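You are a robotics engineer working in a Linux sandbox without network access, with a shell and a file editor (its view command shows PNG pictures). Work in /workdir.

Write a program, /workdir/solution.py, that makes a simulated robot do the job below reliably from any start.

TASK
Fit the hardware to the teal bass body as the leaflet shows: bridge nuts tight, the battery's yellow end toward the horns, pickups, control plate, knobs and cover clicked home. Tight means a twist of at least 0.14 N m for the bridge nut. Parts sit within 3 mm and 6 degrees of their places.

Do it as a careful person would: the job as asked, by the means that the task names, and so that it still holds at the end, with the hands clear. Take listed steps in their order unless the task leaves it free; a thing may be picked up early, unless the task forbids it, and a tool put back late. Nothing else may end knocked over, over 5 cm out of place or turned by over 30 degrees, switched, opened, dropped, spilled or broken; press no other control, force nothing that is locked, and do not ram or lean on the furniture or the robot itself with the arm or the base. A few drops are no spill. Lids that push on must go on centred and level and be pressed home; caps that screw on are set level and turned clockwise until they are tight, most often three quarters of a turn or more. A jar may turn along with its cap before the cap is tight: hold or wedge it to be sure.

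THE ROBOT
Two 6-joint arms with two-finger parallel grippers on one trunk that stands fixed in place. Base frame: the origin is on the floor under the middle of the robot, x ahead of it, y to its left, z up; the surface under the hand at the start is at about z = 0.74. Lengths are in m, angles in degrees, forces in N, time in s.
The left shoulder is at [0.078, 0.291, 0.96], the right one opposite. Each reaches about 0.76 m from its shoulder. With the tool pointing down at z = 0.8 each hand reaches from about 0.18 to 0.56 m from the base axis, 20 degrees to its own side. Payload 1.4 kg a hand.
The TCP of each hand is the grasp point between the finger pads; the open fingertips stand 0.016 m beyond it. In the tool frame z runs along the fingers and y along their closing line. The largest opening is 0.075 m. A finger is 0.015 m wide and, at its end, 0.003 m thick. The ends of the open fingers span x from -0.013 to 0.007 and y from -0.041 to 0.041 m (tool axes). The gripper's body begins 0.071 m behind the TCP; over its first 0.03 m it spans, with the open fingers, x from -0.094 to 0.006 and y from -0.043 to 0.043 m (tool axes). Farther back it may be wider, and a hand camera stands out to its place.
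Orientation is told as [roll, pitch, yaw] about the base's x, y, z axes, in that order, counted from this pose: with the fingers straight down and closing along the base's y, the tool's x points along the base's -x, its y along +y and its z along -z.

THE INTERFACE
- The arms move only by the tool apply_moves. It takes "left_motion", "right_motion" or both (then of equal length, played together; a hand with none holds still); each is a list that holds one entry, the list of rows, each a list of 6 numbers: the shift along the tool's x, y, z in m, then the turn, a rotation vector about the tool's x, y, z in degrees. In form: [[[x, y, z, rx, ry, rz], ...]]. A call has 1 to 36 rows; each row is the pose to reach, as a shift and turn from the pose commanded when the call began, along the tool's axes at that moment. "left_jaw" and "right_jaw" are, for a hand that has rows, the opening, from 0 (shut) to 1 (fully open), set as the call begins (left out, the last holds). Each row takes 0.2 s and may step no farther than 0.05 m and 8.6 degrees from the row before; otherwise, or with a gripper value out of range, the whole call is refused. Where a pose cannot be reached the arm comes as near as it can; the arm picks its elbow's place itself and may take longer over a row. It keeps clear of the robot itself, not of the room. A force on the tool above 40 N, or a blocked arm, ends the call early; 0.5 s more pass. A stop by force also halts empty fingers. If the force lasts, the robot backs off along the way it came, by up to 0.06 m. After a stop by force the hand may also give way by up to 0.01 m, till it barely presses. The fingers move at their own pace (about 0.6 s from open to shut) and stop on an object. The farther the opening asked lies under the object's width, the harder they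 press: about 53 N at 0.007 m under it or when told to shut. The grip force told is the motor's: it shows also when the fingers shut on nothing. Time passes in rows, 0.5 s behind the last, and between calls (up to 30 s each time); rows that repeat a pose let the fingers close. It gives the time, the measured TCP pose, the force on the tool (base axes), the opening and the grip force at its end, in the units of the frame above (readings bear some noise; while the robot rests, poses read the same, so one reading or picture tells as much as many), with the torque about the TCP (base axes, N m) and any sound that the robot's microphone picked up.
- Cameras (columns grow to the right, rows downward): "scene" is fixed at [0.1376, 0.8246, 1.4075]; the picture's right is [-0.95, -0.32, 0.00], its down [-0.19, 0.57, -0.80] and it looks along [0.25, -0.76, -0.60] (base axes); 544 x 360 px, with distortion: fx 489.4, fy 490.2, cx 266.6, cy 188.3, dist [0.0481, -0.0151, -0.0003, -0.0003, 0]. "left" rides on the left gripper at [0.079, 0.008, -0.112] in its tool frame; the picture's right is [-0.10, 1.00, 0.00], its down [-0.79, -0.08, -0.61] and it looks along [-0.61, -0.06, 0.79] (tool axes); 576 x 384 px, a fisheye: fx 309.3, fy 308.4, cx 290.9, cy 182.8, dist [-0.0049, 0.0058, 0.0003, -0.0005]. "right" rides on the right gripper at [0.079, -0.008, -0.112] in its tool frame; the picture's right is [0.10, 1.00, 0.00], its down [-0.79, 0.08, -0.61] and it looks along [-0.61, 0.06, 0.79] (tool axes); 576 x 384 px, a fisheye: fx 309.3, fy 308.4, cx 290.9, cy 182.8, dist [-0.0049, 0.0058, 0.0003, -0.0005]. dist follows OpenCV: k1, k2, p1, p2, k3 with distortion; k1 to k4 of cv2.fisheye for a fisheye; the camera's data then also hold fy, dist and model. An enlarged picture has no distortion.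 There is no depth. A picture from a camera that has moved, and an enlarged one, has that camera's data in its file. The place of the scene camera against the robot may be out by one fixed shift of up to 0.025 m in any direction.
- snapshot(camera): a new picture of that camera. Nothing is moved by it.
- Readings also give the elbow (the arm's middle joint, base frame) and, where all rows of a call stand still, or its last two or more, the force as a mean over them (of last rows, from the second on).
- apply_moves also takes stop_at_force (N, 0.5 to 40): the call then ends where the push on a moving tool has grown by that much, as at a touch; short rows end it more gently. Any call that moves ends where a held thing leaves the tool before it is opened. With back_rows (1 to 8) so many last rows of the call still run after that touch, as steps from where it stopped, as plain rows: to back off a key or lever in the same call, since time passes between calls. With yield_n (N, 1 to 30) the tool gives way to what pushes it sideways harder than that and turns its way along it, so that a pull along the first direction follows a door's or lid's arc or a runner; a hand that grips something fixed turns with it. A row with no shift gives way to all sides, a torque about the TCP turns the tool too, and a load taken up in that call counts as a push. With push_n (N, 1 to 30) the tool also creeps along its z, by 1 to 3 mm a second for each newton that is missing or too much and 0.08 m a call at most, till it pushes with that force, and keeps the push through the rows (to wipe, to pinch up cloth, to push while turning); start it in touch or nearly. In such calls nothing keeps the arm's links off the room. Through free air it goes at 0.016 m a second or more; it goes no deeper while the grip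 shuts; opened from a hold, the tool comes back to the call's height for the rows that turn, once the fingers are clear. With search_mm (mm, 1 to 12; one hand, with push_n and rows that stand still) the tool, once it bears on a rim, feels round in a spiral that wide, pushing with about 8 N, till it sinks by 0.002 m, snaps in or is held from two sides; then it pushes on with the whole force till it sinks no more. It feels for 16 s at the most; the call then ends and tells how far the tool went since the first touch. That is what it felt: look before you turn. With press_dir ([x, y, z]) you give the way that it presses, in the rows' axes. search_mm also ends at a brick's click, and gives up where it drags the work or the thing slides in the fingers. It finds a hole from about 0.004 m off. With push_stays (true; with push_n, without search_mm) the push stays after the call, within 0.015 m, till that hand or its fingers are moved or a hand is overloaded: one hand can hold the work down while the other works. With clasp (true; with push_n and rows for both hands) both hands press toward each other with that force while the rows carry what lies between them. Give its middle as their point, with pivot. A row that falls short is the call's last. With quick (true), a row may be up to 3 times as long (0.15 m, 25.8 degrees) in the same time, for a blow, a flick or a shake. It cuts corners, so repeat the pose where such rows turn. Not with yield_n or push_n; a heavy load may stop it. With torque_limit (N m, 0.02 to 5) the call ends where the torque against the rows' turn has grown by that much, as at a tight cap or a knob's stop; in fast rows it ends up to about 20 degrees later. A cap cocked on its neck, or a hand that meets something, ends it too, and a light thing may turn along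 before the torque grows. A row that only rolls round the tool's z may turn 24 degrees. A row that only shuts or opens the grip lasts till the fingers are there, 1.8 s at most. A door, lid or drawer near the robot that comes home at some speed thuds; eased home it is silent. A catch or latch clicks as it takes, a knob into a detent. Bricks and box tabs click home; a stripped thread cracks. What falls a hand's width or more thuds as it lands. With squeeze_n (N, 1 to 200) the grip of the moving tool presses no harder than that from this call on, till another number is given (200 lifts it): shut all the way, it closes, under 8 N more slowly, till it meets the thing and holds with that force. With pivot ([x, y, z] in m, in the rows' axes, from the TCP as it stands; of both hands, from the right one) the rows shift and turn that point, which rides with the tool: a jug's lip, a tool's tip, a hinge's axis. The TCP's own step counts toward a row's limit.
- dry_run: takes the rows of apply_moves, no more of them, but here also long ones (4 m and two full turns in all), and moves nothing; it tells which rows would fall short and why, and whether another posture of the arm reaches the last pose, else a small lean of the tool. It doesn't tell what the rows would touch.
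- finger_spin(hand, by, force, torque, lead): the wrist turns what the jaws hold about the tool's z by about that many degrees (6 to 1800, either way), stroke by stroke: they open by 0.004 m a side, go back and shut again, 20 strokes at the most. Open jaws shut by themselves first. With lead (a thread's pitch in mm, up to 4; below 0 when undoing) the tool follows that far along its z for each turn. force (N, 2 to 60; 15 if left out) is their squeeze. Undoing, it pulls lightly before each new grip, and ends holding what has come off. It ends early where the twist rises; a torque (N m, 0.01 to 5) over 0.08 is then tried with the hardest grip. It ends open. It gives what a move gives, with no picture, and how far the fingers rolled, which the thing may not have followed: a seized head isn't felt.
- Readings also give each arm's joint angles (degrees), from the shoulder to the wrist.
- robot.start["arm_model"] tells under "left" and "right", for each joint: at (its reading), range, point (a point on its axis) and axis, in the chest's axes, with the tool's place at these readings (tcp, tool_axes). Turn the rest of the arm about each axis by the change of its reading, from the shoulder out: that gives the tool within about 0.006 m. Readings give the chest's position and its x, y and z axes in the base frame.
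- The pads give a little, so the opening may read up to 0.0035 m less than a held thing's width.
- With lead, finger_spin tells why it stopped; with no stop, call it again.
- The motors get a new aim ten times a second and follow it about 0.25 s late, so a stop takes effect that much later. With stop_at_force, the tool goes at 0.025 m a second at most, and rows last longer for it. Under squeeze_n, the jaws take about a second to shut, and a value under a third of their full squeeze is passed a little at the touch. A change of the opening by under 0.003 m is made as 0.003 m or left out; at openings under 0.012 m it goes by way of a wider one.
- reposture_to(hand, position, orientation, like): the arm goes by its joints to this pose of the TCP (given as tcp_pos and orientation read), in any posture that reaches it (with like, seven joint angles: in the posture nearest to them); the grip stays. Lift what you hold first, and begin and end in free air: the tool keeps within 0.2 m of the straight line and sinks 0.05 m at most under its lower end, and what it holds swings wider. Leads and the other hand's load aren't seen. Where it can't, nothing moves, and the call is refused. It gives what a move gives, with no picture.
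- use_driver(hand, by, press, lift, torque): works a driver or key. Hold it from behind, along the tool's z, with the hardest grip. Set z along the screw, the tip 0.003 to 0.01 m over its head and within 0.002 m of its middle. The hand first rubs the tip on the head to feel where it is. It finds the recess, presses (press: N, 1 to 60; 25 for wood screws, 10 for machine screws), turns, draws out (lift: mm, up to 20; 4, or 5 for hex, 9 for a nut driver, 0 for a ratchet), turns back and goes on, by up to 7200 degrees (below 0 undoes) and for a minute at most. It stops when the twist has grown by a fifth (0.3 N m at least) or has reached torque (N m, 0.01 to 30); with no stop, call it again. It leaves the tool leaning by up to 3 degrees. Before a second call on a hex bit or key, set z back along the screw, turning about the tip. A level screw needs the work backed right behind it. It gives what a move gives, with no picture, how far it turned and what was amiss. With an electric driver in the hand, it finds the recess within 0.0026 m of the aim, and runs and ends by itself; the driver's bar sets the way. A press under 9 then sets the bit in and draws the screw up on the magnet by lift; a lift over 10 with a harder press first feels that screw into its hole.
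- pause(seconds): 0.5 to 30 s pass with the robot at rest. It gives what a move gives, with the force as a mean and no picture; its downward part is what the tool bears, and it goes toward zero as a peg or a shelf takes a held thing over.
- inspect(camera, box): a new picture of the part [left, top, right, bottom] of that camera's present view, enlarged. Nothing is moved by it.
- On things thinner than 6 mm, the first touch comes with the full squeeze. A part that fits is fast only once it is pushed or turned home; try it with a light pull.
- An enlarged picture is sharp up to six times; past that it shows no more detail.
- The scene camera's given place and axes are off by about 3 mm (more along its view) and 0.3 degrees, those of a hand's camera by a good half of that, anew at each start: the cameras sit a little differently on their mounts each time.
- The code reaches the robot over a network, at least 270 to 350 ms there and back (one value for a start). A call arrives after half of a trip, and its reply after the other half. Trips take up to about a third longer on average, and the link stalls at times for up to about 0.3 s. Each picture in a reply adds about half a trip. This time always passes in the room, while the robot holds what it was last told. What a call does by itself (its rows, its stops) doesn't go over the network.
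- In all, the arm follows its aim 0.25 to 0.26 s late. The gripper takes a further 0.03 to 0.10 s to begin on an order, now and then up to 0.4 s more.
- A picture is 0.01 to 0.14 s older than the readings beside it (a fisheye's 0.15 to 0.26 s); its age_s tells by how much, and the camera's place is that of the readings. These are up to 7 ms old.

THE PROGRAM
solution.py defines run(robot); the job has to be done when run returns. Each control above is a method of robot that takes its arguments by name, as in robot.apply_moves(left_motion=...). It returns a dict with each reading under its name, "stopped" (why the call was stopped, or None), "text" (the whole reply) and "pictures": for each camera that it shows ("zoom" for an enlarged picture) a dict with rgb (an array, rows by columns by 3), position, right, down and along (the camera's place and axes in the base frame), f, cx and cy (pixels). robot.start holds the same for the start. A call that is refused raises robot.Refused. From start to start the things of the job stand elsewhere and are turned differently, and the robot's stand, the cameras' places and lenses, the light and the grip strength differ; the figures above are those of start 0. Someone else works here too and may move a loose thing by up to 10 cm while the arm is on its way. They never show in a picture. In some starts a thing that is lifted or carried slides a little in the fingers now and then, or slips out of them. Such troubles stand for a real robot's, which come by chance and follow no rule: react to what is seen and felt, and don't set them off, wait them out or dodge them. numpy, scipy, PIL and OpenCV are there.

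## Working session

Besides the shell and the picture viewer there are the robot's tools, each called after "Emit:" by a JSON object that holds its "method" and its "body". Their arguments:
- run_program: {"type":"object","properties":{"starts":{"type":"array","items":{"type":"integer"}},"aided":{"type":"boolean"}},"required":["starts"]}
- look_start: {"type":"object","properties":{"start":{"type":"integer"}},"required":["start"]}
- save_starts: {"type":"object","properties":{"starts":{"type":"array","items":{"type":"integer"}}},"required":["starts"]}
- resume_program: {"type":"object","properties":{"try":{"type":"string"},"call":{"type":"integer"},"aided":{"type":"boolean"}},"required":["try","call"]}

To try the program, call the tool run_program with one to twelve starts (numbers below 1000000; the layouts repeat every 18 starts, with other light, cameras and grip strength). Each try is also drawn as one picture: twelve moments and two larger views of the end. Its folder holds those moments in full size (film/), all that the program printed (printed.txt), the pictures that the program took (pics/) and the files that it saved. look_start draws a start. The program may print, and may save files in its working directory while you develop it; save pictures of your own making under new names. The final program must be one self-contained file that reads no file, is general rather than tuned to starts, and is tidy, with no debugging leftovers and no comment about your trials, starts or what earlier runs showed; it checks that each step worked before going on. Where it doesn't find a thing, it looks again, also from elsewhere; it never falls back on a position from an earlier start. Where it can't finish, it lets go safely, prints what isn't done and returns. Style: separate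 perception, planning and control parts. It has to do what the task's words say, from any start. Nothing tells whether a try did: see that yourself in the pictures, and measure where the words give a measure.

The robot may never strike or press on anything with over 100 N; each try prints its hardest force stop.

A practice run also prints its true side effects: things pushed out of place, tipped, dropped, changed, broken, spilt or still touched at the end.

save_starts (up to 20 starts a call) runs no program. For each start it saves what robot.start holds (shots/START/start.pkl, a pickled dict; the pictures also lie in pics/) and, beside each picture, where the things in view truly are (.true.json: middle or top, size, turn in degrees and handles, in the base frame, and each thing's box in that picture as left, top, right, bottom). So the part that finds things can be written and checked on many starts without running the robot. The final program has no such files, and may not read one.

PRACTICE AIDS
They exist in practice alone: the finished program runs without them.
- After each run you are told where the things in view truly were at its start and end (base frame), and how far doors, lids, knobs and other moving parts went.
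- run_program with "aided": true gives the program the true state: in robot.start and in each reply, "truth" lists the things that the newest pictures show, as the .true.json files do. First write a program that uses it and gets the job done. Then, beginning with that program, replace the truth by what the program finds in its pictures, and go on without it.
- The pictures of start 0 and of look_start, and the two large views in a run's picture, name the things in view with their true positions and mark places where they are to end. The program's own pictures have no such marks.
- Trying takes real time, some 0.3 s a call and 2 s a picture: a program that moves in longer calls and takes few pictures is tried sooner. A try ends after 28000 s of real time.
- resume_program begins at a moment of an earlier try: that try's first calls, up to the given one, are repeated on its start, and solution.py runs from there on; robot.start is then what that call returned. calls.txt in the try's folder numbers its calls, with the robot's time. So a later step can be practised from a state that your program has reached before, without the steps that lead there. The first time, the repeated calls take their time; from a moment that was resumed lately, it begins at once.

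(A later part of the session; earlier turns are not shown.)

```bash
cd /workdir && cat src/80_handling.py src/90_job.py
```

```text
# ======================================================================================
# Control: taking parts, setting them down and putting them in
# ======================================================================================

STROKE_STEP, HOP, CLICK_FORCES = 5, 0.005, (10, 18, 26, 33)


def nearest_twin(kind, seat, pose):
    """The seat, turned as the part may be so that it is nearest to this pose."""
    if kind.round:
        return shift(seat[:3, 3]) @ swing(pose[:3, 2], seat[:3, 2]) @ spin(pose)
    return min(seat @ kind.twins, key=lambda twin: gap(twin, pose)[1])


class Hold:
    """A part between an arm's fingers; the grip is its pose in the tool's frame."""

    def __init__(self, arm, part, grip, carry):
        self.arm, self.part, self.kind, self.rough = arm, part, part.kind, carry.rough
        self.width = arm.opening if carry.rough else carry.width
        self.way_back = replace(carry, place=arm.tool, grasp=inverse(grip), rest=part.pose)
        self.set_grip(grip)

    def set_grip(self, grip):
        shape = self.kind.shape
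        self.grip, self.arm.load = grip, apply(grip, np.vstack([shape.hull, shape.skin[::4]]))

    @property
    def pose(self):
        return self.arm.tool @ self.grip

    @property
    def firm(self):
        least = max(0.005, self.width / 3) if self.rough else self.width - 0.0045
        return least < self.arm.opening < self.width + 0.003

    def tool_for(self, pose):
        return pose @ inverse(self.grip)

    def check(self):
        if not self.firm:
            raise Trouble(f"the {self.kind.name} is not in the fingers as it should be")

    def refit(self, view, play, blockers=()):
        """See how the part sits, known to so many mm; it may have slid down or swung."""
        self.check()
        tool, pose = self.arm.tool, self.pose
        down = np.r_[upward(tool), 0, 0, 0] * 2.5 * MM
        prior = np.linalg.inv(np.linalg.inv(doubt((play, 0.4, play), (0.5, 3, 0.5), tool))
                              + np.outer(down, down))
        pivot = apply(tool, 0.008 * Z)
        fit = fit_shape(self.kind.shape, pose, [view], prior, (2, 1.5, 1, 0.7, 0.5), pivot, blockers)
        for slid, swung in product((0, 0.005, 0.01), (0, -12, 12)):
            if fit.support < 0.5:
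                guess = (shift(pivot - slid * upward(tool)) @ turn(tool[:3, 1], swung)
                         @ shift(-pivot) @ pose)
                other = fit_shape(self.kind.shape, guess, [view], prior / 3,
                                  (4, 3, 2, 1.5, 1, 0.7, 0.5), pivot, blockers)
                fit = other if other.support > fit.support + 0.08 else fit
        if fit.support < 0.25:
            raise Trouble(f"the {self.kind.name} does not show in the fingers")
        self.set_grip(inverse(tool) @ fit.pose)
        return fit

    def look(self, play):
        """Make sure of the part in the fingers; how a pinched one sits is left open."""
        self.check()
        if not self.rough:
            self.refit(self.arm.enlarge(apply(self.pose, self.kind.shape.hull), 0.012), play)

    def lower(self, pose, beyond):
        """Go down gently to this pose of the part, and so much farther as far as it can."""
        self.arm.glide(self.tool_for(shift(0, 0, -beyond) @ pose), stride=0.003, bearing=True)
        self.check()

    def release(self, spare, carried=True):
        """Stop pressing and open the fingers by that much."""
        self.arm.load = None
        self.arm.relax()
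        self.arm.set_jaw(self.width + spare, 3)
        if carried:
            self.part.pose = self.pose


class Fitter:
    """Brings one part after another to its seat."""

    def __init__(self, bench):
        self.bench, self.hold, self.stance = bench, None, None

    def plan(self, part, seat):
        """The next carry; the clutter counts for less if there is no safe way otherwise."""
        bench, best, least = self.bench, None, np.inf
        arms = {hand: arm.kinematics for hand, arm in bench.arms.items()}
        for doubted, risk in ((0, 0), (0.005, 1), (0.015, 4), (1, 6)):
            terrain = bench.room_for(part, doubted)
            for rough in (False, True):
                if least > 5 + risk:
                    carry = (plan_pinch(terrain, arms, part, bench.rng) if rough
                             else plan_carry(terrain, arms, part, seat))
                    if carry and carry.risk + risk + 2 * rough < least:
                        best, least = carry, carry.risk + risk + 2 * rough
        drag = plan_drag(bench.room_for(part, 0.005), arms, part) if least > 7 else None
        return drag if drag and drag.risk < least else best

    def sight(self, arm, part):
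        """The pose of a loose part as the hand over it sees it."""
        kind, view = part.kind, arm.enlarge(part.hull, 0.014)
        flat = gap(flattened(kind, part.pose), np.eye(4))[1] < 3
        prior = doubt((4, 4, 1.2), (0.7, 0.7, 5) if flat else (3, 3, 5))
        blockers = [(self.bench.terrain([part], 1), np.eye(4), 0.0)]
        fit = max((fit_shape(kind.shape, part.pose, [view], prior, spans + (2, 1.5, 1, 0.7),
                             part.centre, blockers) for spans in ((3,), (7, 5, 3))),
                  key=lambda fit: fit.support)
        if fit.support < 0.4:
            part.studied = False
            raise Trouble(f"the {kind.name} does not lie as it did")
        return fit.pose

    def come_over(self, part, move):
        """Bring the hand close over a part; returns its arm and the move's pick as now seen."""
        bench, self.stance = self.bench, move.pick
        arm, terrain = bench.use(move.hand), bench.terrain(doubted=0.015)
        arm.go(terrain, approach(terrain, arm.kinematics, move.pick, move.opening), move.opening,
               0.008)
        seen = self.sight(arm, part)
        if part.kind.round:
            seen = nearest_twin(part.kind, seen, part.pose)
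        tool, part.pose = seen @ inverse(part.pose) @ move.pick, seen
        arm.glide(hovering(tool, 0.022))
        arm.settle_at(hovering(tool, 0.022), 0.0012, 2)
        return arm, tool

    def drag(self, part, drag):
        """Slide a part along under the tips of the closed fingers."""
        arm, tool = self.come_over(part, drag)
        arm.set_jaw(0)
        arm.glide(hovering(tool, -0.003), stride=0.004, bearing=True)
        start, part.studied = arm.tool, False
        moves = shift(np.outer(np.linspace(0, 1, 12), drag.move))
        points = apply(moves, apply(tool @ inverse(drag.pick), drag.point)[None])[:, 0]
        arm.bear_down(start, points[0], 3)
        arm.follow(arm.kinematics.pressing(moves @ start, points, 3), 0.004, bearing=True)
        arm.relax()
        part.pose = shift((arm.tool - start)[:3, 3] * [1, 1, 0]) @ part.pose
        arm.rise(HOVER)

    def take(self, part, carry):
        """Close the fingers on a part, lift it and see how it sits in them."""
        arm, tool = self.come_over(part, carry)
        arm.glide(tool, stride=0.006, bearing=True)
        if gap(arm.tool, tool)[0] > 0.0015:
            arm.glide(tool, stride=0.006, bearing=True)
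        grip = inverse(arm.tool) @ tool @ inverse(carry.grasp)
        arm.set_jaw(0, 3, 200 * part.kind.size + 4 if carry.rough else 200)
        grip = shift(0, -apply(grip, carry.grasp[:3, 3])[1], 0) @ grip
        self.hold, part.studied = Hold(arm, part, grip, carry), False
        self.hold.check()
        self.bench.loose.remove(part)
        arm.rise(HOVER + 0.005)
        self.hold.look(1.2)

    def let_go(self, spare, parts):
        hold, self.hold = self.hold, None
        hold.release(spare)
        parts.append(hold.part)
        hold.arm.rise(HOVER)

    def set_down(self, carry):
        """Put the held part where the carry ends, so that it comes to lie as planned."""
        bench, hold, arm, self.stance = self.bench, self.hold, self.hold.arm, carry.place
        pose = carry.place @ inverse(carry.grasp)
        tool = hold.tool_for(nearest_twin(hold.kind, pose, carry.place @ hold.grip))
        arm.go(bench.terrain(doubted=0.015), arm.kinematics.solve(hovering(tool)), None, 0.008)
        with suppress(Trouble):
            hold.look(0.4)
        hold.check()
        pose = nearest_twin(hold.kind, pose, hold.pose)
        arm.settle_at(hold.tool_for(shift(0, 0, 0.008) @ pose), 0.002, 2)
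        for beyond in (0.005, 0.009):
            hold.lower(pose, beyond)
            if (pose - hold.pose)[2, 3] < beyond - 0.003:
                break
        self.let_go(WIDE, bench.loose)
        part, ground = hold.part, apply(carry.rest, hold.kind.shape.hull)[:, 2].min()
        part.pose = lay_down(part.kind, flattened(part.kind, part.pose) @ spin(part.pose),
                             np.r_[part.centre[:2], ground])
        part.studied = not carry.rough

    def see_seat(self, view, kind, number, hidden):
        """Where a seat truly is, by the body and by the part on which it lies."""
        bench = self.bench
        blockers = [(part.kind.shape, part.pose, MM) for part in bench.fitted] + hidden
        pivot = (bench.body @ kind.seat(number))[:3, 3]
        fit = fit_shape(BODY, bench.body, [view], doubt(1.5, 0.3), (4, 3, 2, 1.5, 1, 0.7, 0.5),
                        pivot, blockers)
        body = fit.pose
        if kind.host:
            blockers = [entry for entry in blockers if entry[0] is not kind.host.shape]
            fit = fit_shape(kind.host.shape, body @ kind.host.seat(0), [view],
                            doubt((0.8, 0.8, 0.4), (0.2, 0.2, 0.7)), (2.5, 2, 1.5, 1, 0.7, 0.5),
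                            pivot, blockers + [(BODY_BLOCK, body, -0.5 * MM)])
        if fit.support < 0.3:
            raise Trouble(f"the seat of the {kind.name} does not show")
        if gap(level(body, BODY_TOP), bench.body)[0] > 0.002:
            bench.settle(body, bench.mat)
        return (fit.pose @ inverse(kind.host.seat(0)) if kind.host else body) @ kind.seat(number)

    def aim(self, number):
        """The seat, as one picture shows it together with the held part."""
        hold, kind = self.hold, self.hold.kind
        seat = self.bench.body @ kind.seat(number)
        view = hold.arm.enlarge(np.vstack([apply(pose, kind.shape.hull)
                                           for pose in (seat, hold.pose)]), 0.028)
        hold.refit(view, 0.3, [(BODY_BLOCK, self.bench.body, 0.0)]
                   + [(part.kind.shape, part.pose, 0.5 * MM) for part in self.bench.fitted])
        seat = self.see_seat(view, kind, number, [(kind.shape, hold.pose, MM)])
        return nearest_twin(kind, seat, hold.pose), view

    def enter(self, carry, number):
        """Hop the held part onto its seat until it sinks in; returns the seat as last seen."""
        bench, hold, arm, kind = self.bench, self.hold, self.hold.arm, self.hold.kind
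        entry, caught = kind.entry * MM, (2 if kind is NUT else 3.5) * MM
        seat = nearest_twin(kind, bench.body @ kind.seat(number), carry.place @ hold.grip)
        arm.go(bench.terrain(doubted=0.015),
               arm.kinematics.solve(hold.tool_for(shift(0, 0, entry + 0.012) @ seat)), None, 0.006)
        seat, _ = self.aim(number)
        arm.settle_at(hold.tool_for(shift(0, 0, entry + HOP + MM) @ seat), 0.0004, 3)
        seat, _ = self.aim(number)
        drift = np.zeros(3)
        for attempt in range(24):
            aside = 0.45 * MM * np.sqrt(max(attempt - 2, 0)) * turn(Z, 137 * attempt)[:3, 0]
            if kind is NUT and attempt % 6 == 1:
                aside = 0.0055 * arm.tool[:3, 1]  # on the stud's tip, to tell its height
            arm.settle_at(hold.tool_for(shift(aside + (entry + HOP) * Z) @ seat), 0.0004, 3)
            hold.lower(shift(aside - drift + entry * Z) @ seat, 0.003)
            arm.bear_down(arm.tool, apply(hold.pose, kind.middle), 4.5)
            landed = (hold.pose - seat)[:3, 3] - aside
            seat, view = self.aim(number)
            sunk = entry - (hold.pose - seat)[2, 3]
            if sunk > caught:
                return seat
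            drift += 0.4 * landed * [1, 1, 0]
            ray = unit(view.eye - hold.pose[:3, 3])
            hold.set_grip(inverse(arm.tool) @ shift(ray * np.clip(sunk / ray[2], -0.003, 0.003))
                          @ hold.pose)
            arm.rise(HOP + MM)
        raise Trouble(f"the {kind.name} does not enter its seat")

    def press(self, arm, tool, point, forces):
        """Press with growing force until a click is heard; tells whether it was."""
        link, snaps = self.bench.link, self.bench.link.snaps
        with suppress(Trouble):
            for force in forces:
                if arm.bear_down(tool, point, force)["stopped"] or link.snaps > snaps:
                    break
        arm.relax()
        return link.snaps > snaps

    def insert(self, carry, number):
        """Put the held part into its seat, as deep as the fingers can take it, and let go."""
        bench, hold, arm, kind = self.bench, self.hold, self.hold.arm, self.hold.kind
        snaps, self.stance = bench.link.snaps, carry.place
        seat = self.enter(carry, number)
        pose = shift(0, 0, (seat - hold.pose)[2, 3] + 0.006 * (kind is NUT)) @ hold.pose
        tool, point = hold.tool_for(pose), apply(pose, kind.middle)
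        if kind is NUT or hand_fits(bench.room_for(hold.part, 1), tool[None],
                                    hold.width + RELEASE)[0]:
            hold.lower(pose, 0.004)
            self.press(arm, tool, point, CLICK_FORCES if kind.clicks else (4,))
        else:
            hold.lower(shift(0, 0, kind.let_go * MM) @ pose, 0.0)
        self.let_go(RELEASE + MM, bench.fitted)
        hold.part.pose, hold.part.number = bench.body @ kind.seat(number), number
        hold.part.fast = kind is not NUT and (bench.link.snaps > snaps or not kind.clicks)

    def measure(self, arm, part, number):
        """How far above its seat a fitted part stands."""
        kind, bench = part.kind, self.bench
        arm.back_off(bench.terrain(doubted=1), 0.003)
        arm.set_jaw(OPEN)
        view = arm.enlarge(part.hull, 0.028)
        seat = self.see_seat(view, kind, number, [])
        body = seat @ inverse(kind.seat(number))
        blockers = [(BODY_BLOCK, body, 0.0)] + [
            (other.kind.shape, body @ inverse(bench.body) @ other.pose, 0.0)
            for other in bench.fitted if other is not part]
        fit = max((fit_shape(kind.shape, shift(0, 0, height) @ seat, [view],
                             doubt((0.4, 0.4, 3), (1.5, 1.5, 0.7)), (2.5, 2, 1.5, 1, 0.7, 0.5),
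                             blockers=blockers)
                   for height in np.arange(0, kind.entry, 3.5) * MM), key=lambda fit: fit.support)
        if fit.support < 0.35:
            bench.loosen(part)
            raise Trouble(f"the {kind.name} is not in its seat")
        return (fit.pose - seat)[2, 3]

    def push_home(self, part):
        """Press on a part that lies in its seat with the tips of the closed fingers."""
        bench, kind = self.bench, part.kind
        terrain = bench.terrain(doubted=1)
        points = apply(part.pose, [(x, 0, 0) for x in ((-0.02, 0.02) if kind is PLATE else (0,))])
        points[:, 2] = terrain.height(points)
        (tools, points), costs = fingertips_at(points), {}
        for hand, arm in bench.arms.items():
            costs[hand] = stance_costs(terrain, arm.kinematics, shift(0, 0, 0.004) @ tools, 0.0)
            fits = np.isfinite(costs[hand])
            costs[hand][fits] += 5 * ~can_press(arm.kinematics, tools[fits], points[fits])
        hand = min(HANDS, key=lambda hand: costs[hand].min())
        best = costs[hand].argmin()
        if not np.isfinite(costs[hand][best]):
            raise Trouble(f"no way to press the {kind.name}")
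        arm, tool, point = bench.use(hand), tools[best], points[best]
        bench.shunned.append(tool)
        arm.go(terrain, arm.kinematics.solve(hovering(tool, 0.025)), 0.0, 0.006)
        arm.settle_at(hovering(tool, 0.008), 0.001, 3)
        arm.glide(hovering(tool, -0.003), stride=0.003, bearing=True)
        part.fast |= self.press(arm, tool, point, CLICK_FORCES if kind.clicks else (8,))
        arm.rise(HOVER)
        return arm

    def turning_ways(self, part, arm, terrain):
        """The tool's poses along the best clockwise stroke on a nut, and how far it turns."""
        best, step = (0, None), STROKE_STEP
        for tilt in np.arange(-30, 46, 7.5):
            tools = (shift(part.pose[:3, 3] + 0.011 * Z) @ turn(Z, -np.arange(0, 720, step))
                     @ turn(Y, tilt) @ DOWN @ shift(0, 0, 0.003 - TIP))
            q = arm.kinematics.solve(tools)
            fits = np.isfinite(stance_costs(terrain, arm.kinematics, tools, 0.0237 + 0.008))
            fits[1:] &= np.abs(np.diff(q, axis=0)).max(1) < 3 * step
            for first in np.flatnonzero(fits[:len(fits) // 2]):
                count = np.cumprod(fits[first:first + 44]).sum()
                if step * (count - 1) - abs(tilt) > best[0]:
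                    best = (step * (count - 1) - abs(tilt), tools[first:first + count])
        return best

    def tighten(self, part, number, height, torque=0.3):
        """Screw a nut down its stud, stroke by stroke, until it takes that twist."""
        bench, width = self.bench, 0.0237
        terrain = bench.terrain([part], 1)
        ways = {hand: self.turning_ways(part, arm, terrain) for hand, arm in bench.arms.items()}
        hand = max(HANDS, key=lambda hand: ways[hand][0])
        if ways[hand][0] < 15:
            raise Trouble("no room to turn the bridge nut")
        arm, way = bench.use(hand), ways[hand][1]
        arm.go(bench.terrain(doubted=1), arm.kinematics.solve(hovering(way[len(way) // 2])), OPEN,
               0.006)
        view = arm.enlarge(part.hull, 0.028)
        way = shift((self.see_seat(view, NUT, number, []) - part.pose)[:3, 3]) @ way
        arm.set_jaw(width + 0.008)
        arm.settle_at(shift(0, 0, height + 0.018) @ way[len(way) // 2], 0.001, 2)
        back = way[len(way) // 2::-1]
        turned = 0.0
        while turned < 10 * 360:
            lift = shift(0, 0, max(height - turned / 360 * MM, 0))
            arm.follow(arm.kinematics.solve(lift @ back), sweep=8)
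            arm.settle_at(lift @ way[0], 0.001, 2)
            arm.set_jaw(0, 3)
            if not 0.019 < arm.opening < 0.026:
                raise Trouble("the bridge nut is not between the fingers")
            before = arm.reading("ft_torque")[2]
            reply = arm.follow(arm.kinematics.solve(lift @ way), sweep=6, bearing=True,
                               torque_limit=torque)
            tight = reply["stopped"] and self.wring(arm, part, before, torque) > 0.7 * torque
            reached = np.argmin([gap(arm.tool, tool)[1] for tool in way])
            arm.relax()
            arm.set_jaw(width + 0.008)
            if tight:
                part.fast = True
                arm.rise(HOVER)
                return arm
            turned, back = turned + max(reached * STROKE_STEP, 30), way[reached::-1]
        raise Trouble("the bridge nut does not get tight")

    def wring(self, arm, part, before, torque):
        """Turn a gripped nut on by a few degrees, up to that twist; returns the twist felt."""
        start, felt = arm.tool, []
        for degrees in np.arange(2, 15, 1.5):
            tool = shift(part.centre) @ turn(Z, -degrees) @ shift(-part.centre) @ start
            arm.glide(tool, bearing=True, settle=3)
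            felt.append(arm.reading("ft_torque")[2] - before)
            if min(felt[-2:]) > torque:
                break
        return np.sort(felt)[-2:].mean()

    def bring(self, kind, number):
        """Put a loose part into that seat, by as many carries as it takes; returns the last arm."""
        bench = self.bench
        part = bench.seek(kind)
        for _ in range(6):
            if not part.studied:
                bench.study(part)
            carry = self.plan(part, bench.body @ kind.seat(number))
            if not carry:
                raise Trouble(f"no way to take the {kind.name} to its seat")
            if isinstance(carry, Drag):
                self.drag(part, carry)
                continue
            self.take(part, carry)
            if carry.rest is None:
                self.insert(carry, number)
                return bench.arms[carry.hand]
            self.set_down(carry)
        raise Trouble(f"the {kind.name} does not come to lie as it is needed")

    def fit(self, kind, number):
        """Fill a seat, or go on with the part that is in it, and see that the part is home."""
        bench = self.bench
        arm = (bench.look_at((bench.body @ kind.seat(number, 0.02))[:3, 3], kind.size)
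               if bench.seated(kind, number) else self.bring(kind, number))
        part = bench.seated(kind, number)
        for _ in range(3):
            height = self.measure(arm, part, number)
            if height < 0.0018 and part.fast:
                return
            arm = self.tighten(part, number, height) if kind is NUT else self.push_home(part)
        if self.measure(arm, part, number) > 0.0018 or not part.fast:
            raise Trouble(f"the {kind.name} does not go home")

    def recover(self):
        """After a mishap: put back what is still held, and get both hands open and clear."""
        bench, hold = self.bench, self.hold
        if self.stance is not None:
            bench.shunned.append(self.stance)
        if hold and hold.firm:
            if hold.part in bench.loose:
                bench.loose.remove(hold.part)
            with suppress(Trouble):
                hold.arm.relax()
                hold.arm.back_off(bench.terrain(doubted=1))
                self.set_down(hold.way_back)
                hold.part.studied = False
        if self.hold:
            self.give_up()
        for arm in bench.arms.values():
            with suppress(Trouble):
                arm.relax()
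                arm.back_off(bench.terrain(doubted=0.015))
        self.stance = None

    def give_up(self):
        """Open the fingers where they are, after lowering what they may still hold."""
        bench, hold, arm = self.bench, self.hold, self.hold.arm
        self.hold, taken, held = None, hold.part not in bench.loose, arm.opening > 0.004
        if taken and held:
            hull = apply(hold.pose, hold.kind.shape.hull)
            drop = (hull[:, 2] - bench.terrain(doubted=1).height(hull).clip(TABLE_TOP)).min()
            with suppress(Trouble):
                arm.glide(shift(0, 0, -max(drop, 0)) @ arm.tool, stride=0.006, bearing=True)
        hold.release(max(arm.opening - hold.width, 0) + WIDE, taken)
        if taken:
            (bench.loosen if held else bench.lose)(hold.part)




# ======================================================================================
# The job
# ======================================================================================

class Job:
    """The steps of the leaflet, each tried again after a mishap."""

    ATTEMPTS = 10

    def __init__(self, robot):
        self.bench = Bench(robot)
        self.fitter = Fitter(self.bench)
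        self.todo = [kind for kind in LEAFLET_ORDER for _ in kind.seats]

    def persist(self, step, *arguments):
        """Do a step; after a mishap clear the hands, look at the body and try again."""
        for attempt in range(1, self.ATTEMPTS + 1):
            try:
                return step(*arguments)
            except Trouble as trouble:
                if self.bench.body is not None:
                    self.fitter.recover()
                if attempt == self.ATTEMPTS:
                    raise
                print(f"Trying again: {trouble}.")
                if self.bench.body is not None:
                    with suppress(Trouble):
                        self.bench.find_body_again()

    def next_seat(self, kind):
        """The free seat nearest to the robot, as the fingers slant away from it."""
        free = [number for number in range(len(kind.seats)) if not self.bench.seated(kind, number)]
        return min(free, key=lambda number: (self.bench.body @ kind.seat(number))[0, 3])

    def prepare(self):
        self.persist(self.bench.set_up)
        self.persist(self.bench.find_parts, self.bench.floor())

    def assemble(self):
        while self.todo:
            self.persist(self.fitter.fit, self.todo[0], self.next_seat(self.todo[0]))
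            self.todo.pop(0)
            self.bench.shunned.clear()

    def withdraw(self):
        """Take both hands away from the work."""
        if self.bench.body is not None:
            for arm in self.bench.arms.values():
                with suppress(Trouble):
                    arm.go(self.bench.terrain(), PARKED)


def run(robot):
    job = Job(robot)
    try:
        job.prepare()
        job.assemble()
    except Trouble as trouble:
        print(f"Stopped: {trouble}.")
    job.withdraw()
    print("Not done: " + ", ".join(kind.name for kind in job.todo) + "." if job.todo
          else "All hardware is fitted.")
```

```bash
cd /workdir && cat dev/st.py dev/pl7.py dev/d_run.py; ls runs | tail -8; cat dev/sh.sh
```

```text
import sys;sys.path.insert(0,'/workdir/dev')
from util import *
import __main__,lib;__main__.__dict__.update(vars(lib))
exec(open('/workdir/dev/d_base.py').read())
def state(t):
    f=sorted(glob.glob('/workdir/dev/states/%s_*'%t),key=os.path.getmtime)[-1]
    with open(f,'rb') as fh:
        start,n=pickle.load(fh);u=U(fh);u.robot=None;b,_=u.load()
    vars(b).setdefault("brink",b.mat[0,3]-.198);b.settle(b.body,b.mat);return b
def pit(t): return int(round(np.degrees(np.arcsin(t[2,0]))))
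def hmap(T,centre=None,half=.12,scale=4,pts=None,top=.81):
    h=T.heights;im=cv2.applyColorMap((np.clip((h-.735)/(top-.735),0,1)*255).astype(np.uint8),cv2.COLORMAP_TURBO)[...,::-1]
    if centre is None: centre,half,scale=np.array([.45,0,0]),np.array([.35,.62,0]),2
    (x0,y0),(x1,y1)=(T.GRID.index(centre+s*np.array(half)) for s in(-1,1))
    im=cv2.resize(np.ascontiguousarray(im[x0:x1,y0:y1]),None,fx=scale,fy=scale,interpolation=cv2.INTER_NEAREST)
    for p in ([] if pts is None else pts):
        c=((p[:2]-T.GRID.LOW)/T.GRID.cell-[x0,y0])*scale;cv2.circle(im,(int(c[1]),int(c[0])),1,(255,255,255),-1)
    return im[::-1,::-1]
def show(c): return '%s c%.1f w%.0f o%.0f %d>%d %s'%(c.hand,c.cost,c.width*1e3,c.opening*1e3,pit(c.pick),pit(c.place),'' if c.rest is None else (c.rest[:3,3]*1e3).round())
def load_view(b,run,name):
    d=json.load(open(f'/workdir/runs/{run}/pics/{name}.json'));d['rgb']=cv2.imread(f'/workdir/runs/{run}/pics/{name}.png')[...,::-1].copy()
    hand=name.split('_')[1];arm=b.arms[hand];v=View(d)
    told=inverse(arm.mount)@arm.lens.pose
    v.hand,v.read,v.white=hand,v.pose@inverse(told),arm.white;v.local=arm.lens.pose
    q=arm.kinematics.ideal.solve(v.read);v.pose=arm.kinematics.forward(q+arm.kinematics.error(q))@v.local
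    v.blockers=[(shape,inverse(v.local)@pose) for shape,pose in hand_solids(OPEN)]
    return v
def snaps(run,lo=0,hi=1e9):
    n=[os.path.basename(f)[:-4] for f in glob.glob(f'/workdir/runs/{run}/pics/*.png') if 'zoom' not in f and 'scene' not in f]
    return sorted([x for x in n if lo<=int(x.split('_')[0])<=hi],key=lambda x:int(x.split('_')[0]))
from st import *
b=state(sys.argv[1]);f=Fitter(b);p=[p for p in b.loose if p.kind is BRIDGE][0];seat=b.body@BRIDGE.seat(0);G=grasps_of(BRIDGE)
T=b.room_for(p,0)
for h,a in b.arms.items():
    c,t=seat_stances(T,a.kinematics,BRIDGE,seat);print(h,[(k,round(c[k],1),pit(t[k]),int(heading(t[k][:3,0])),round(G.cost[k],1)) for k in np.argsort(c)[:8]])
r=rests_of(BRIDGE)[0];print(np.isfinite(r.take_cost).sum(),len(G.cost))
print(free_spots(T)*1e3)
c=f.plan(p,seat);print(show(c));p.pose=c.rest;c=f.plan(p,seat);print(show(c),heading(p.pose[:3,0]),heading(c.rest[:3,0]))
import traceback,resource
VERBOSE=False
real_run=run
def a_fit(r,x,f,k,n):
    checkpoint(f.bench,k.name)
wrap(Fitter,'fit',a_fit,lambda f,k,n:print('==',k.name,n))
def b_rec(f):
    print('  TROUBLE',tt(),sys.exc_info()[1]);'view' in LAST and pic('trouble',LAST['view'],[])
wrap(Fitter,'recover',None,b_rec)
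wrap(globals(),'calibrate',lambda r,*a:LAST.update(misses=r[1]))
def a_find(r,x,b,pts,*a):
    print('find',len(pts),'missing',{k.name:int(b.missing(k)) for k in LEAFLET_ORDER if b.missing(k)},'exams',ME.get('exams'),tt(),[desc(p) for p in b.loose if p not in x or VERBOSE])
    if not a: checkpoint(b,'inventory')
wrap(Bench,'find_parts',a_find,lambda b,*a:list(b.loose))
wrap(Bench,'set_up',lambda r,x,b:(print('misses',p3(LAST['misses'])),checkpoint(b,'set_up')))
def run(robot):
    b,x=restore(robot);job=Job(Dev(robot)) if b is None else Job.__new__(Job)
    if b is not None:
        job.bench=b;job.fitter=Fitter(b);job.todo=[k for k in LEAFLET_ORDER for _ in k.seats][len(b.fitted):]
        for k,v in vars(Bench(b.link.robot)).items(): vars(b).setdefault(k,v)
        job.prepare=lambda:b.loose or b.fitted or b.find_parts(b.floor())
    ME['b']=job.bench;globals()['Job']=lambda robot:job
    out=sys.stdout;sys.stdout=open('log.txt','w',buffering=1)
    try: real_run(robot)
    except Exception: traceback.print_exc(file=sys.stdout);traceback.print_exc(limit=-2,file=out)
    sys.stdout=out
    lines=open('log.txt').read().split('\n')
    print('\n'.join(l[:150] for l in lines if l.startswith(('  TROUBLE','Stopped','Not done','All hard'))))
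    print('hops',sum(l.startswith('   aim') for l in lines)-2*len(job.bench.fitted),tt(),'cpu %.0f mem %d'%(time.process_time(),resource.getrusage(0).ru_maxrss/1e3))
039_start7
040_start7
041_start48
041_start49
041_start50
041_start51
041_start61
041_start62
sed 's/stopped in row/st/; s/: the torque grew by the amount asked; the commanded pose is now the measured one//; s/; the commanded pose is now the measured one//' $1/log.txt | grep -v "^   ! .*st [0-9]* (.* hand) \[\]" | cut -c1-200
```

```bash
cd /workdir && cat dev/d_log.py dev/d_base.py; sed -n 1,120p src/50_views.py
```

```text
T0=time.time();ME={}
def tt(): return '[%d|%d]'%(ME['b'].link.robot.n,time.time()-T0)
def wrap(cls,name,after=None,before=None):
    f=getattr(cls,name) if not isinstance(cls,dict) else cls[name]
    def g(*a,**k):
        x=before(*a,**k) if before else None
        r=f(*a,**k)
        if after: after(r,x,*a,**k)
        return r
    cls.__setitem__(name,g) if isinstance(cls,dict) else setattr(cls,name,g)
LAST={}
wrap(Arm,'enlarge',lambda r,x,*a,**k:LAST.update(view=r))
wrap(globals(),'fit_shape',lambda r,x,shape,*a,**k:LAST.update({shape:r}))
def p3(v,n=1): return '('+' '.join('%.*f'%(n,x) for x in v)+')'
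def desc(p): return '%s %s T%d s%.2f'%(p.kind.name,p3(p.centre*1e3,0),angle(p.pose[:3,2],Z),p.support)
def pit(t): return int(round(np.degrees(np.arcsin(t[2,0]))))
wrap(Link,'call',lambda r,x,s,c,**k:(r.get('stopped') or 'heard' in r['text'] or 'short' in r['text']) and print('   !',tt(),(r.get('stopped') or '')[:70],[l[:170] for l in r['text'].split('\n') if l.startswith('heard') or 'short' in l]))
def a_exam(r,x,b,blob,*a):
    new=[p for p in b.loose if p not in x];pic('ex',LAST['view'],[(p.kind.shape,p.pose) for p in new])
    print('  exam',blob.sort,p3(blob.point*1e3,0),int(blob.length*1e3),[desc(p) for p in new])
    ME['exams']=ME.get('exams',0)+1
wrap(Bench,'examine',a_exam,lambda b,*a:list(b.loose))
def a_rec(r,x,*a): LAST['found']=r
wrap(globals(),'recognise',a_rec)
def a_study(r,x,b,part):
    f=LAST['found'];print('  study',tt(),desc(part),'n',len(f.views),'sup %.2f col %.2f sure %.1f'%(f.support,f.colour,min(f.sureness,9)))
    pic('study',f.views[-1],[(part.kind.shape,f.poses[-1])])
wrap(Bench,'study',a_study)
wrap(Fitter,'plan',lambda c,x,*a:c and print('  plan DRAG',tt(),c.hand,'r%.1f'%c.risk,p3(c.move*1e3),pit(c.pick),int(heading(c.pick[:3,0]))) if isinstance(c,Drag) else c and print('  plan',tt(),c.hand,'ROUGH'*c.rough,'c%.1f r%.1f w%.0f o%.0f %d>%d'%(c.cost,c.risk,c.width*1e3,c.opening*1e3,pit(c.pick),pit(c.place)),'' if c.rest is None else 'rest '+p3(c.rest[:3,3]*1e3,0)))
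def a_sight(r,x,f,arm,part):
    print('  sight',p3((apply(r,part.kind.middle)-part.centre)*1e3),'%.1f deg'%part.kind.turn_between(r,part.pose),'sup %.2f'%LAST[part.kind.shape].support);pic('sight',LAST['view'],[(part.kind.shape,r)])
wrap(Fitter,'sight',a_sight)
def a_refit(r,x,h,view,play,*a):
    LAST['refit']='held %s %.2f'%(p3(mm6(h.grip@inverse(x))),r.support)
    if play>.35: print('  '+LAST['refit'],'w%.1f'%(h.arm.opening*1e3));pic('held',view,[(h.kind.shape,r.pose)])
wrap(Hold,'refit',a_refit,lambda h,*a:h.grip)
def a_aim(r,x,f,n):
    seat,v=r;h=f.hold;k=h.kind;d=mm6(h.pose@inverse(seat));d[:3]=(h.pose-seat)[:3,3]*1e3-[0,0,k.entry]
    print('   aim off',p3(d),LAST['refit'],'seat',p3((seat-f.bench.body@k.seat(n))[:3,3]*1e3),'%.2f'%LAST[BODY].support,'%.2f'%LAST[k.host.shape].support if k.host else '')
    pic('aim',v,[(BODY,LAST[BODY].pose),(k.shape,h.pose)]+([(k.host.shape,LAST[k.host.shape].pose)] if k.host else []))
wrap(Fitter,'aim',a_aim)
wrap(Arm,'bear_down',lambda r,x,arm,tool,point,force:force!=4.5 and print('   bear',force,p3((arm.tool-tool)[:3,3]*1e3),'%.1f deg'%gap(arm.tool,tool)[1],'F',p3(arm.reading('force'),0)))
def a_meas(r,x,f,arm,part,n):
    tr=[t for t in f.bench.link.robot.truth or [] if TRUE_NAMES.get(t['name']) is part.kind and np.linalg.norm(np.array(t['centre'])-part.centre)<.015]
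    print('  measure',tt(),'%.1f'%(r*1e3),[(t['centre'],t['tilt']) for t in tr]);pic('meas',LAST['view'],[(part.kind.shape,shift(0,0,r)@LAST['seat'])],[(BODY_BLOCK,f.bench.body,0)])
wrap(Fitter,'measure',a_meas);wrap(Fitter,'see_seat',lambda r,*a:LAST.update(seat=r))
wrap(Fitter,'wring',lambda r,x,f,arm,part,before,t:print('   wring',tt(),'%.2f before %.2f turned %.0f'%(r,before,gap(x,arm.tool)[1])),lambda f,arm,*a:arm.tool)
import pickle,time,sys,os,glob,json
np.set_printoptions(suppress=True,precision=2,linewidth=190)
KINDS={k.name:k for k in LEAFLET_ORDER}
TRUE_NAMES={'bass bridge':BRIDGE,'string saddle':SADDLE,'bass battery':BATTERY,'wide pickup':WIDE_PICKUP,'slim pickup':SLIM_PICKUP,'bridge nut':NUT,'control plate':PLATE,'dome knob':KNOB,'battery cover':COVER}
def mm6(p): return twist(p)*[1e3,1e3,1e3,1,1,1]
class Dev:
    """robot wrapper that counts calls"""
    def __init__(s,robot,start=None,n=0): s._r=robot;s.start=start or robot.start;s.Refused=robot.Refused;s.n=n;s.truth=None
    def __getattr__(s,name):
        def f(**k):
            s.n+=1;r=getattr(s._r,name)(**k)
            if r.get('truth'): s.truth=r['truth']
            return r
        return f
def skey(r): return '%.1f_%s'%(r['time'],'_'.join('%d'%round(1e4*x) for x in list(r['left_tcp_pos'])+list(r['right_tcp_pos'])))
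class P(pickle.Pickler):
    def persistent_id(s,o):
        if isinstance(o,Kind): return ('kind',o.name)
        if isinstance(o,Dev): return ('robot',)
        if isinstance(o,Terrain): return ('none',)
        if isinstance(o,Shape):
            for n,x in dict(globals(),**{'F%d'%i:f for i,f in FINGERS.items()}).items():
                if x is o: return ('shape',n)
        if isinstance(o,type) and o.__name__ in globals() and globals()[o.__name__] is o: return ('shape',o.__name__)
class U(pickle.Unpickler):
    def persistent_load(s,p):
        if p[0]=='kind': return KINDS[p[1]]
        if p[0]=='robot': return s.robot
        if p[0]=='shape': return dict(globals(),**{'F%d'%i:f for i,f in FINGERS.items()})[p[1]]
def checkpoint(b,label,extra=None):
    r=b.link.robot;b.link.call('pause',seconds=.5)
    with open('/workdir/dev/states/%s.pkl'%skey(b.link.readings),'wb') as f:
        pickle.dump((r.start,r.n),f);P(f).dump((b,extra))
    print('CHECKPOINT',label,'call',r.n,'t',b.link.readings['time'])
def restore(robot):
    key=np.array(skey(robot.start).split('_'),float)
    if key[0]<1: return None,None
    fs=sorted(glob.glob('/workdir/dev/states/*.pkl'),key=os.path.getmtime)[::-1]
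    d=[np.abs(np.array(os.path.basename(f)[:-4].split('_'),float)-key).sum() for f in fs];p=fs[int(np.argmin(d))];print('restore',skey(robot.start),p,min(d))
    with open(p,'rb') as f:
        start,n=pickle.load(f);u=U(f);u.robot=Dev(robot,start,n);b,extra=u.load()
    b.link.readings=robot.start;vars(b).setdefault("brink",b.mat[0,3]-.198);b.settle(b.body,b.mat);return b,extra
def layout_truth(start):
    best=None
    for s in range(18):
        d={}
        for c in ['scene','left','right']:
            for t in json.load(open(f'/workdir/shots/{s}/pics/000_{c}.true.json'))['things']: d[(t['name'],tuple(t['centre']))]=t
        tr=start['truth'];tr=tr['things'] if isinstance(tr,dict) else tr
        n=sum((t['name'],tuple(t['centre'])) in d for t in tr)
        if best is None or n>best[0]: best=(n,list(d.values()))
    return best[1]
def truth_parts(b,things):
    t=[t for t in things if t['name']=='bass body'][0]
    fix=b.body@shift(-.0016,-.0029,-.0095)@inverse(shift(*t['centre'][:2],.7825)@turn(Z,t['yaw']));out=[]
    for t in things:
        if t['name'] in TRUE_NAMES:
            k=TRUE_NAMES[t['name']];out.append(Part(k,fix@shift(t['centre'])@turn(Z,t['yaw'])@turn(X,t['tilt'])@shift(-k.middle)))
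    return out
def pic(name,v,items,blockers=()):
    im=(255*(v.rgb/255)**.8).astype(np.uint8).copy();cols=[(255,0,255),(0,255,0),(255,60,0),(0,160,255)]
    for k,(shape,pose) in enumerate(items):
        Q=apply(pose,shape.edges(apply(inverse(pose),v.eye)).points);Q=Q[v.shows(Q,0,blockers)]
        for p in v.project(Q): cv2.circle(im,(int(p[0]*16),int(p[1]*16)),14,cols[k%4],-1,cv2.LINE_AA,4)
    pic.n=getattr(pic,'n',0)+1
    pickle.dump(({k:x for k,x in vars(v).items() if k not in('cache','blockers')},[p for _,p in v.blockers],[p for _,p in items]),open('v_%03d_%s.pkl'%(pic.n,name),'wb'))
    cv2.putText(im,name,(3,20),0,.7,(255,255,0),2);cv2.imwrite('o_%03d_%s.png'%(pic.n,name),im[...,::-1])
def brief(r):
    t=r['text'];keep=[l for l in t.split('\n') if not any(l.startswith(x) for x in('left','right','chest','time','truth'))]
    return ' / '.join(keep)[:300]
# ======================================================================================
# Perception: pictures, and fitting shapes to their edges
# ======================================================================================

class View:
    """A picture with its lens, the camera's place and the things known to block its sight."""

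    def __init__(self, picture):
        self.rgb = np.asarray(picture["rgb"])
        self.size = np.array(self.rgb.shape[1::-1])
        u, _, v = np.linalg.svd(np.array([picture[k] for k in ("right", "down", "along")], float))
        self.pose = frame(*(u @ v), picture["position"])
        self.focal = np.array([picture["f"], picture.get("fy", picture["f"])], float)
        self.centre = np.array([picture["cx"], picture["cy"]], float)
        self.lens, self.dist = picture.get("model"), np.array(picture.get("dist", []), float)
        self.hand = self.read = self.local = None
        self.blockers = []
        self.white = np.ones(3)
        self.cache = {}

    @property
    def eye(self):
        return self.pose[:3, 3]

    def _pixels(self, local):
        x, y, z, k = local[..., 0], local[..., 1], local[..., 2], self.dist
        if self.lens == "fisheye":
            r = np.hypot(x, y) + 1e-12
            t = np.arctan2(r, z)
            gain = t * np.polyval(np.r_[k[::-1], 1], t * t) / r
            return np.stack([x * gain, y * gain], -1) * self.focal + self.centre
        x, y = x / np.maximum(z, 1e-4), y / np.maximum(z, 1e-4)
        if self.lens:
            r = np.minimum(x * x + y * y, 1.5)
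            gain = 1 + r * (k[0] + r * (k[1] + r * k[4]))
            x, y = (x * gain + 2 * k[2] * x * y + k[3] * (r + 2 * x * x),
                    y * gain + 2 * k[3] * x * y + k[2] * (r + 2 * y * y))
        return np.stack([x, y], -1) * self.focal + self.centre

    def project(self, points):
        return self._pixels((np.asarray(points, float) - self.eye) @ self.pose[:3, :3])

    def rays(self, pixels):
        """Directions (base axes) in which these pixels look."""
        flat = (np.asarray(pixels, float) - self.centre) / self.focal
        guess = flat.copy()
        for _ in range(5):
            r = np.linalg.norm(guess, axis=-1, keepdims=True) + 1e-12
            local = np.concatenate([guess * np.sin(r) / r, np.cos(r)] if self.lens == "fisheye"
                                   else [guess, np.ones_like(r)], -1)
            guess += flat - (self._pixels(local) - self.centre) / self.focal
        return unit(local) @ self.pose[:3, :3].T

    def ground(self, pixels, height):
        """Where these pixels lie on the level at that height."""
        rays = self.rays(pixels)
        return self.eye + rays * (height - self.eye[2]) / np.minimum(rays[..., 2:], -0.05)

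    def scale(self, point):
        """Pixels per metre at that point."""
        local = apply(inverse(self.pose), point)
        depth = np.linalg.norm(local) if self.lens == "fisheye" else max(local[2], 0.02)
        return self.focal[0] / depth

    def shows(self, points, border=3, blockers=()):
        pixels = self.project(points)
        seen = ((pixels > border) & (pixels < self.size - 1 - border)).all(-1)
        mine = [(shape, self.pose @ pose, 1.5 * MM) for shape, pose in self.blockers]
        for shape, pose, margin in mine + list(blockers):
            if seen.any():
                back = inverse(pose)
                seen[seen] = ~shape.hides(apply(back, self.eye), apply(back, points[seen]), margin)
        return seen

    def clear(self):
        """The pixels that the camera's own hand does not cover."""
        if "clear" not in self.cache:
            columns, rows = (np.arange(1.5, n, 4) for n in self.size)
            far = self.eye + self.rays(np.stack(np.meshgrid(columns, rows), -1).reshape(-1, 2))
            mask = self.shows(far, 0).reshape(len(rows), -1).astype(np.uint8)
            mask = cv2.erode(mask, np.ones((3, 3), np.uint8))
            self.cache["clear"] = cv2.resize(mask, tuple(self.size.tolist())) > 0
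        return self.cache["clear"]

    def balance(self, white):
        self.white, self.cache = white, {}

    def smooth(self, octave):
        """The picture in balanced colours, blurred for steps of 2 ** octave pixels."""
        if octave not in self.cache:
            image = self.rgb.astype(np.float32) * (self.white.mean() / self.white).astype("f")
            self.cache[octave] = cv2.GaussianBlur(image, (0, 0), 0.55 * 2 ** octave)
        return self.cache[octave]


def sample(image, pixels):
    flat = np.asarray(pixels, np.float32).reshape(-1, 2)
    count = len(flat)
    flat = np.vstack([flat, np.zeros((256 - count % 256, 2), np.float32)]).reshape(-1, 256, 2)
    values = cv2.remap(image, flat, None, cv2.INTER_LINEAR, borderMode=cv2.BORDER_REPLICATE)
    return values.reshape((-1,) + image.shape[2:])[:count].reshape(
        np.shape(pixels)[:-1] + image.shape[2:])


@dataclass
class Match:
    """Edges of a picture found across the edges of a shape: three for each sample."""
    pixels: np.ndarray
    normal: np.ndarray
    slope: np.ndarray
    offset: np.ndarray
    strength: np.ndarray
    weight: np.ndarray
    grain: float


def match_edges(view, shape, pose, span, pivot, blockers=()):
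    """Search the picture within span (m) of each edge; slope is in pixels per m and radian."""
    edges = shape.edges(apply(inverse(pose), view.eye))
    points = apply(pose, edges.points)
```

```bash
cd /workdir && sh dev/sh.sh runs/041_start61 | sed -n '/== saddle/,$p' | tail -70; echo; echo =========; sh dev/sh.sh runs/041_start50 | tail -70
```

```text
== saddle 0
  study [580|1141] saddle (534 271 762) T0 s0.56 n 2 sup 0.60 col 0.95 sure 2.1
  plan [580|1143] left  c1.5 r1.2 w16 o27 -15>-15 
  TROUBLE [583|1147] the saddle does not lie as it did
Trying again: the saddle does not lie as it did.
== saddle 0
  TROUBLE [598|1163] the saddle is not where it was
Trying again: the saddle is not where it was.
== saddle 0
  study [612|1189] saddle (164 157 747) T89 s0.69 n 3 sup 0.61 col 1.00 sure 0.7
  plan [612|1207] left ROUGH c4.8 r4.8 w17 o30 4>4 rest (328 306 759)
  TROUBLE [615|1215] the saddle does not lie as it did
Trying again: the saddle does not lie as it did.
== saddle 0
  study [633|1242] saddle (221 385 748) T90 s0.63 n 3 sup 0.65 col 1.00 sure 3.0
  plan [633|1250] left ROUGH c2.2 r2.2 w15 o35 2>2 rest (309 301 760)
  sight (1.8 0.9 -0.4) 0.3 deg sup 0.74
  study [657|1277] saddle (318 302 760) T90 s0.63 n 2 sup 0.69 col 1.00 sure 1.8
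  plan [657|1280] left  c8.7 r2.3 w14 o25 30>-52 rest (373 301 752)
  sight (-0.3 -0.4 -0.2) 0.2 deg sup 0.74
  held (-0.5 0.0 -1.0 -0.0 0.2 0.0) 0.81 w13.4
  held (0.7 -0.3 0.1 -0.1 0.4 -0.1) 0.78 w13.4
  plan [673|1301] left  c1.2 r1.1 w16 o27 -8>-8 
  sight (-3.6 3.1 -0.1) 1.3 deg sup 0.68
  held (-1.2 0.3 1.0 -0.0 -0.1 -0.1) 0.64 w15.0
   aim off (-0.0 -1.2 11.4 -0.3 0.3 0.3) held (-0.2 0.1 0.5 0.0 0.6 -0.2) 0.65 seat (2.0 -0.9 0.2) 0.79 0.76
   aim off (-0.4 1.5 4.1 0.3 -0.0 -0.1) held (-0.1 0.2 0.1 -0.1 -0.1 -0.0) 0.67 seat (2.1 -0.9 0.2) 0.78 0.75
   aim off (0.2 1.0 -7.1 0.3 1.6 0.1) held (-0.3 0.0 -0.0 0.0 1.7 -0.0) 0.63 seat (2.0 -0.9 -0.3) 0.00 0.75
   bear 4 (0.2 -0.3 -1.8) 0.1 deg F (2 -1 3)
  measure [701|1332] -0.3 [([0.317, 0.111, 0.806], 0)]
CHECKPOINT saddle call 702 t 1721.6
== saddle 1
  TROUBLE [708|1342] no camera can look there
Trying again: no camera can look there.
== saddle 1
  TROUBLE [721|1357] no camera can look there
Trying again: no camera can look there.
== saddle 1
  study [737|1379] saddle (164 157 747) T90 s0.69 n 3 sup 0.67 col 1.00 sure 0.0
  plan [737|1394] left ROUGH c4.9 r4.9 w18 o29 2>2 rest (368 292 759)
  TROUBLE [740|1401] the saddle does not lie as it did
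Trying again: the saddle does not lie as it did.
== saddle 1
  TROUBLE [749|1409] no camera can look there
Trying again: no camera can look there.
== saddle 1
  TROUBLE [760|1422] no camera can look there
Trying again: no camera can look there.
== saddle 1
  TROUBLE [775|1439] no camera can look there
Trying again: no camera can look there.
== saddle 1
  TROUBLE [785|1448] no camera can look there
Trying again: no camera can look there.
== saddle 1
  study [798|1462] saddle (164 156 747) T88 s0.69 n 3 sup 0.60 col 1.00 sure 0.8
  plan [798|1486] left ROUGH c8.0 r8.0 w17 o25 2>2 rest (376 311 759)
  TROUBLE [801|1494] the saddle does not lie as it did
Trying again: the saddle does not lie as it did.
== saddle 1
  TROUBLE [809|1499] no camera can look there
Trying again: no camera can look there.
== saddle 1
  study [825|1517] saddle (164 157 747) T89 s0.69 n 3 sup 0.65 col 0.99 sure 0.0
  plan [825|1543] left ROUGH c10.6 r10.6 w17 o27 2>2 rest (376 311 759)
  TROUBLE [828|1550] the saddle does not lie as it did
Stopped: the saddle does not lie as it did.
Not done: saddle, saddle, saddle, control plate, knob, knob, knob, battery, battery cover.

=========
  measure [665|1034] 0.9 [([0.352, 0.065, 0.806], 0)]
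CHECKPOINT saddle call 666 t 1486.9
== saddle 2
  study [675|1045] saddle (437 300 762) T0 s0.55 n 3 sup 0.55 col 0.99 sure 3.2
  plan [675|1045] left  c1.3 r1.1 w16 o27 -8>-8 
  sight (0.1 1.4 0.8) 0.8 deg sup 0.68
  held (-0.0 0.2 0.0 0.1 -0.3 -0.3) 0.75 w14.9
   aim off (1.6 0.4 13.0 -0.5 -0.1 0.5) held (0.3 -0.2 -0.5 0.1 -0.2 -0.1) 0.72 seat (-1.0 -0.4 0.3) 0.73 0.89
   aim off (-1.5 0.2 4.8 0.2 3.3 0.1) held (-0.4 -0.1 0.2 0.2 3.1 -0.2) 0.66 seat (-0.9 -0.3 0.6) 0.68 0.90
   aim off (-0.7 0.2 -7.2 -0.2 -0.4 0.1) held (0.1 0.0 0.2 0.0 -0.1 -0.1) 0.66 seat (-1.2 0.4 0.2) 0.60 0.89
  measure [701|1075] 0.7 [([0.371, 0.066, 0.806], 0)]
CHECKPOINT saddle call 702 t 1545.7
== saddle 3
  study [712|1091] saddle (178 150 748) T90 s0.60 n 3 sup 0.61 col 1.00 sure 1.7
  plan [712|1093] left  c13.4 r1.4 w14 o25 0>0 rest (316 183 760)
  TROUBLE [715|1097] the saddle does not lie as it did
Trying again: the saddle does not lie as it did.
== saddle 3
  study [736|1126] saddle (179 149 748) T90 s0.60 n 3 sup 0.64 col 0.99 sure 0.8
  plan [736|1127] left  c16.0 r4.0 w14 o25 0>0 rest (316 183 760)
  TROUBLE [739|1131] the saddle does not lie as it did
Trying again: the saddle does not lie as it did.
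== saddle 3
  study [758|1155] saddle (178 149 748) T89 s0.60 n 3 sup 0.59 col 0.99 sure 1.0
  plan [758|1185] left  c18.9 r7.0 w14 o25 1>0 rest (316 183 760)
  TROUBLE [761|1194] the saddle does not lie as it did
Trying again: the saddle does not lie as it did.
== saddle 3
  study [782|1222] saddle (178 149 748) T89 s0.60 n 3 sup 0.55 col 0.99 sure 2.0
  plan DRAG [782|1246] left r7.1 (0.0 80.0 0.0) 30 -150
   ! [784|1254]  ["left hand out of reach, approached as far as the arm can: row 12 (row 12: the arm would meet the robot's body; short by 0.004 m and 4.0 degrees)"]
  sight (0.8 1.1 1.7) 0.2 deg sup 0.74
   ! [786|1255]  ["left hand out of reach, approached as far as the arm can: row 1 (row 1: the arm would meet the robot's body; short by 0.008 m and 2.0 degrees)"]
   ! [787|1256]  ["left hand out of reach, approached as far as the arm can: row 1 (row 1: the arm would meet the robot's body; short by 0.014 m and 4.0 degrees)"]
   ! [788|1256]  ["left hand out of reach, approached as far as the arm can: row 1 (row 1: the arm would meet the robot's body; short by 0.011 m and 3.0 degrees)"]
   bear 3 (0.5 0.3 -0.4) 0.2 deg F (2 0 2)
  TROUBLE [806|1274] the saddle is not where it was
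Trying again: the saddle is not where it was.
== saddle 3
  exam yellow (186 189 760) 23 ['saddle (184 181 748) T90 s0.75']
find 82 missing {} exams 31 [816|1287] ['saddle (184 181 748) T90 s0.75']
  TROUBLE [827|1302] the saddle is not where it was
Trying again: the saddle is not where it was.
== saddle 3
  exam pale (282 67 800) 21 []
  exam yellow (183 184 760) 21 ['saddle (183 181 748) T90 s0.69']
find 80 missing {} exams 33 [841|1321] ['saddle (183 181 748) T90 s0.69']
  study [850|1336] saddle (182 181 748) T90 s0.69 n 3 sup 0.60 col 0.99 sure 1.1
  plan [850|1337] left  c13.0 r1.0 w14 o25 7>8 rest (319 243 760)
  TROUBLE [853|1341] the saddle does not lie as it did
Trying again: the saddle does not lie as it did.
== saddle 3
  study [872|1366] saddle (183 181 748) T90 s0.69 n 3 sup 0.57 col 1.00 sure 2.0
  plan [872|1367] left  c15.9 r4.0 w14 o25 7>8 rest (319 243 760)
  TROUBLE [875|1372] the saddle does not lie as it did
Trying again: the saddle does not lie as it did.
== saddle 3
  TROUBLE [896|1396] the saddle is not where it was
Trying again: the saddle is not where it was.
== saddle 3
  exam yellow (187 185 760) 25 ['saddle (183 181 748) T90 s0.71']
find 78 missing {} exams 34 [906|1408] ['saddle (183 181 748) T90 s0.71']
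  study [917|1421] saddle (182 181 748) T89 s0.71 n 3 sup 0.58 col 1.00 sure 1.1
  plan [917|1428] left ROUGH c3.6 r3.6 w23 o38 7>7 rest (318 203 760)
  TROUBLE [920|1432] the saddle does not lie as it did
Trying again: the saddle does not lie as it did.
== saddle 3
  TROUBLE [940|1454] the saddle is not where it was
Stopped: the saddle is not where it was.
Not done: saddle, control plate, knob, knob, knob, battery, battery cover.
```

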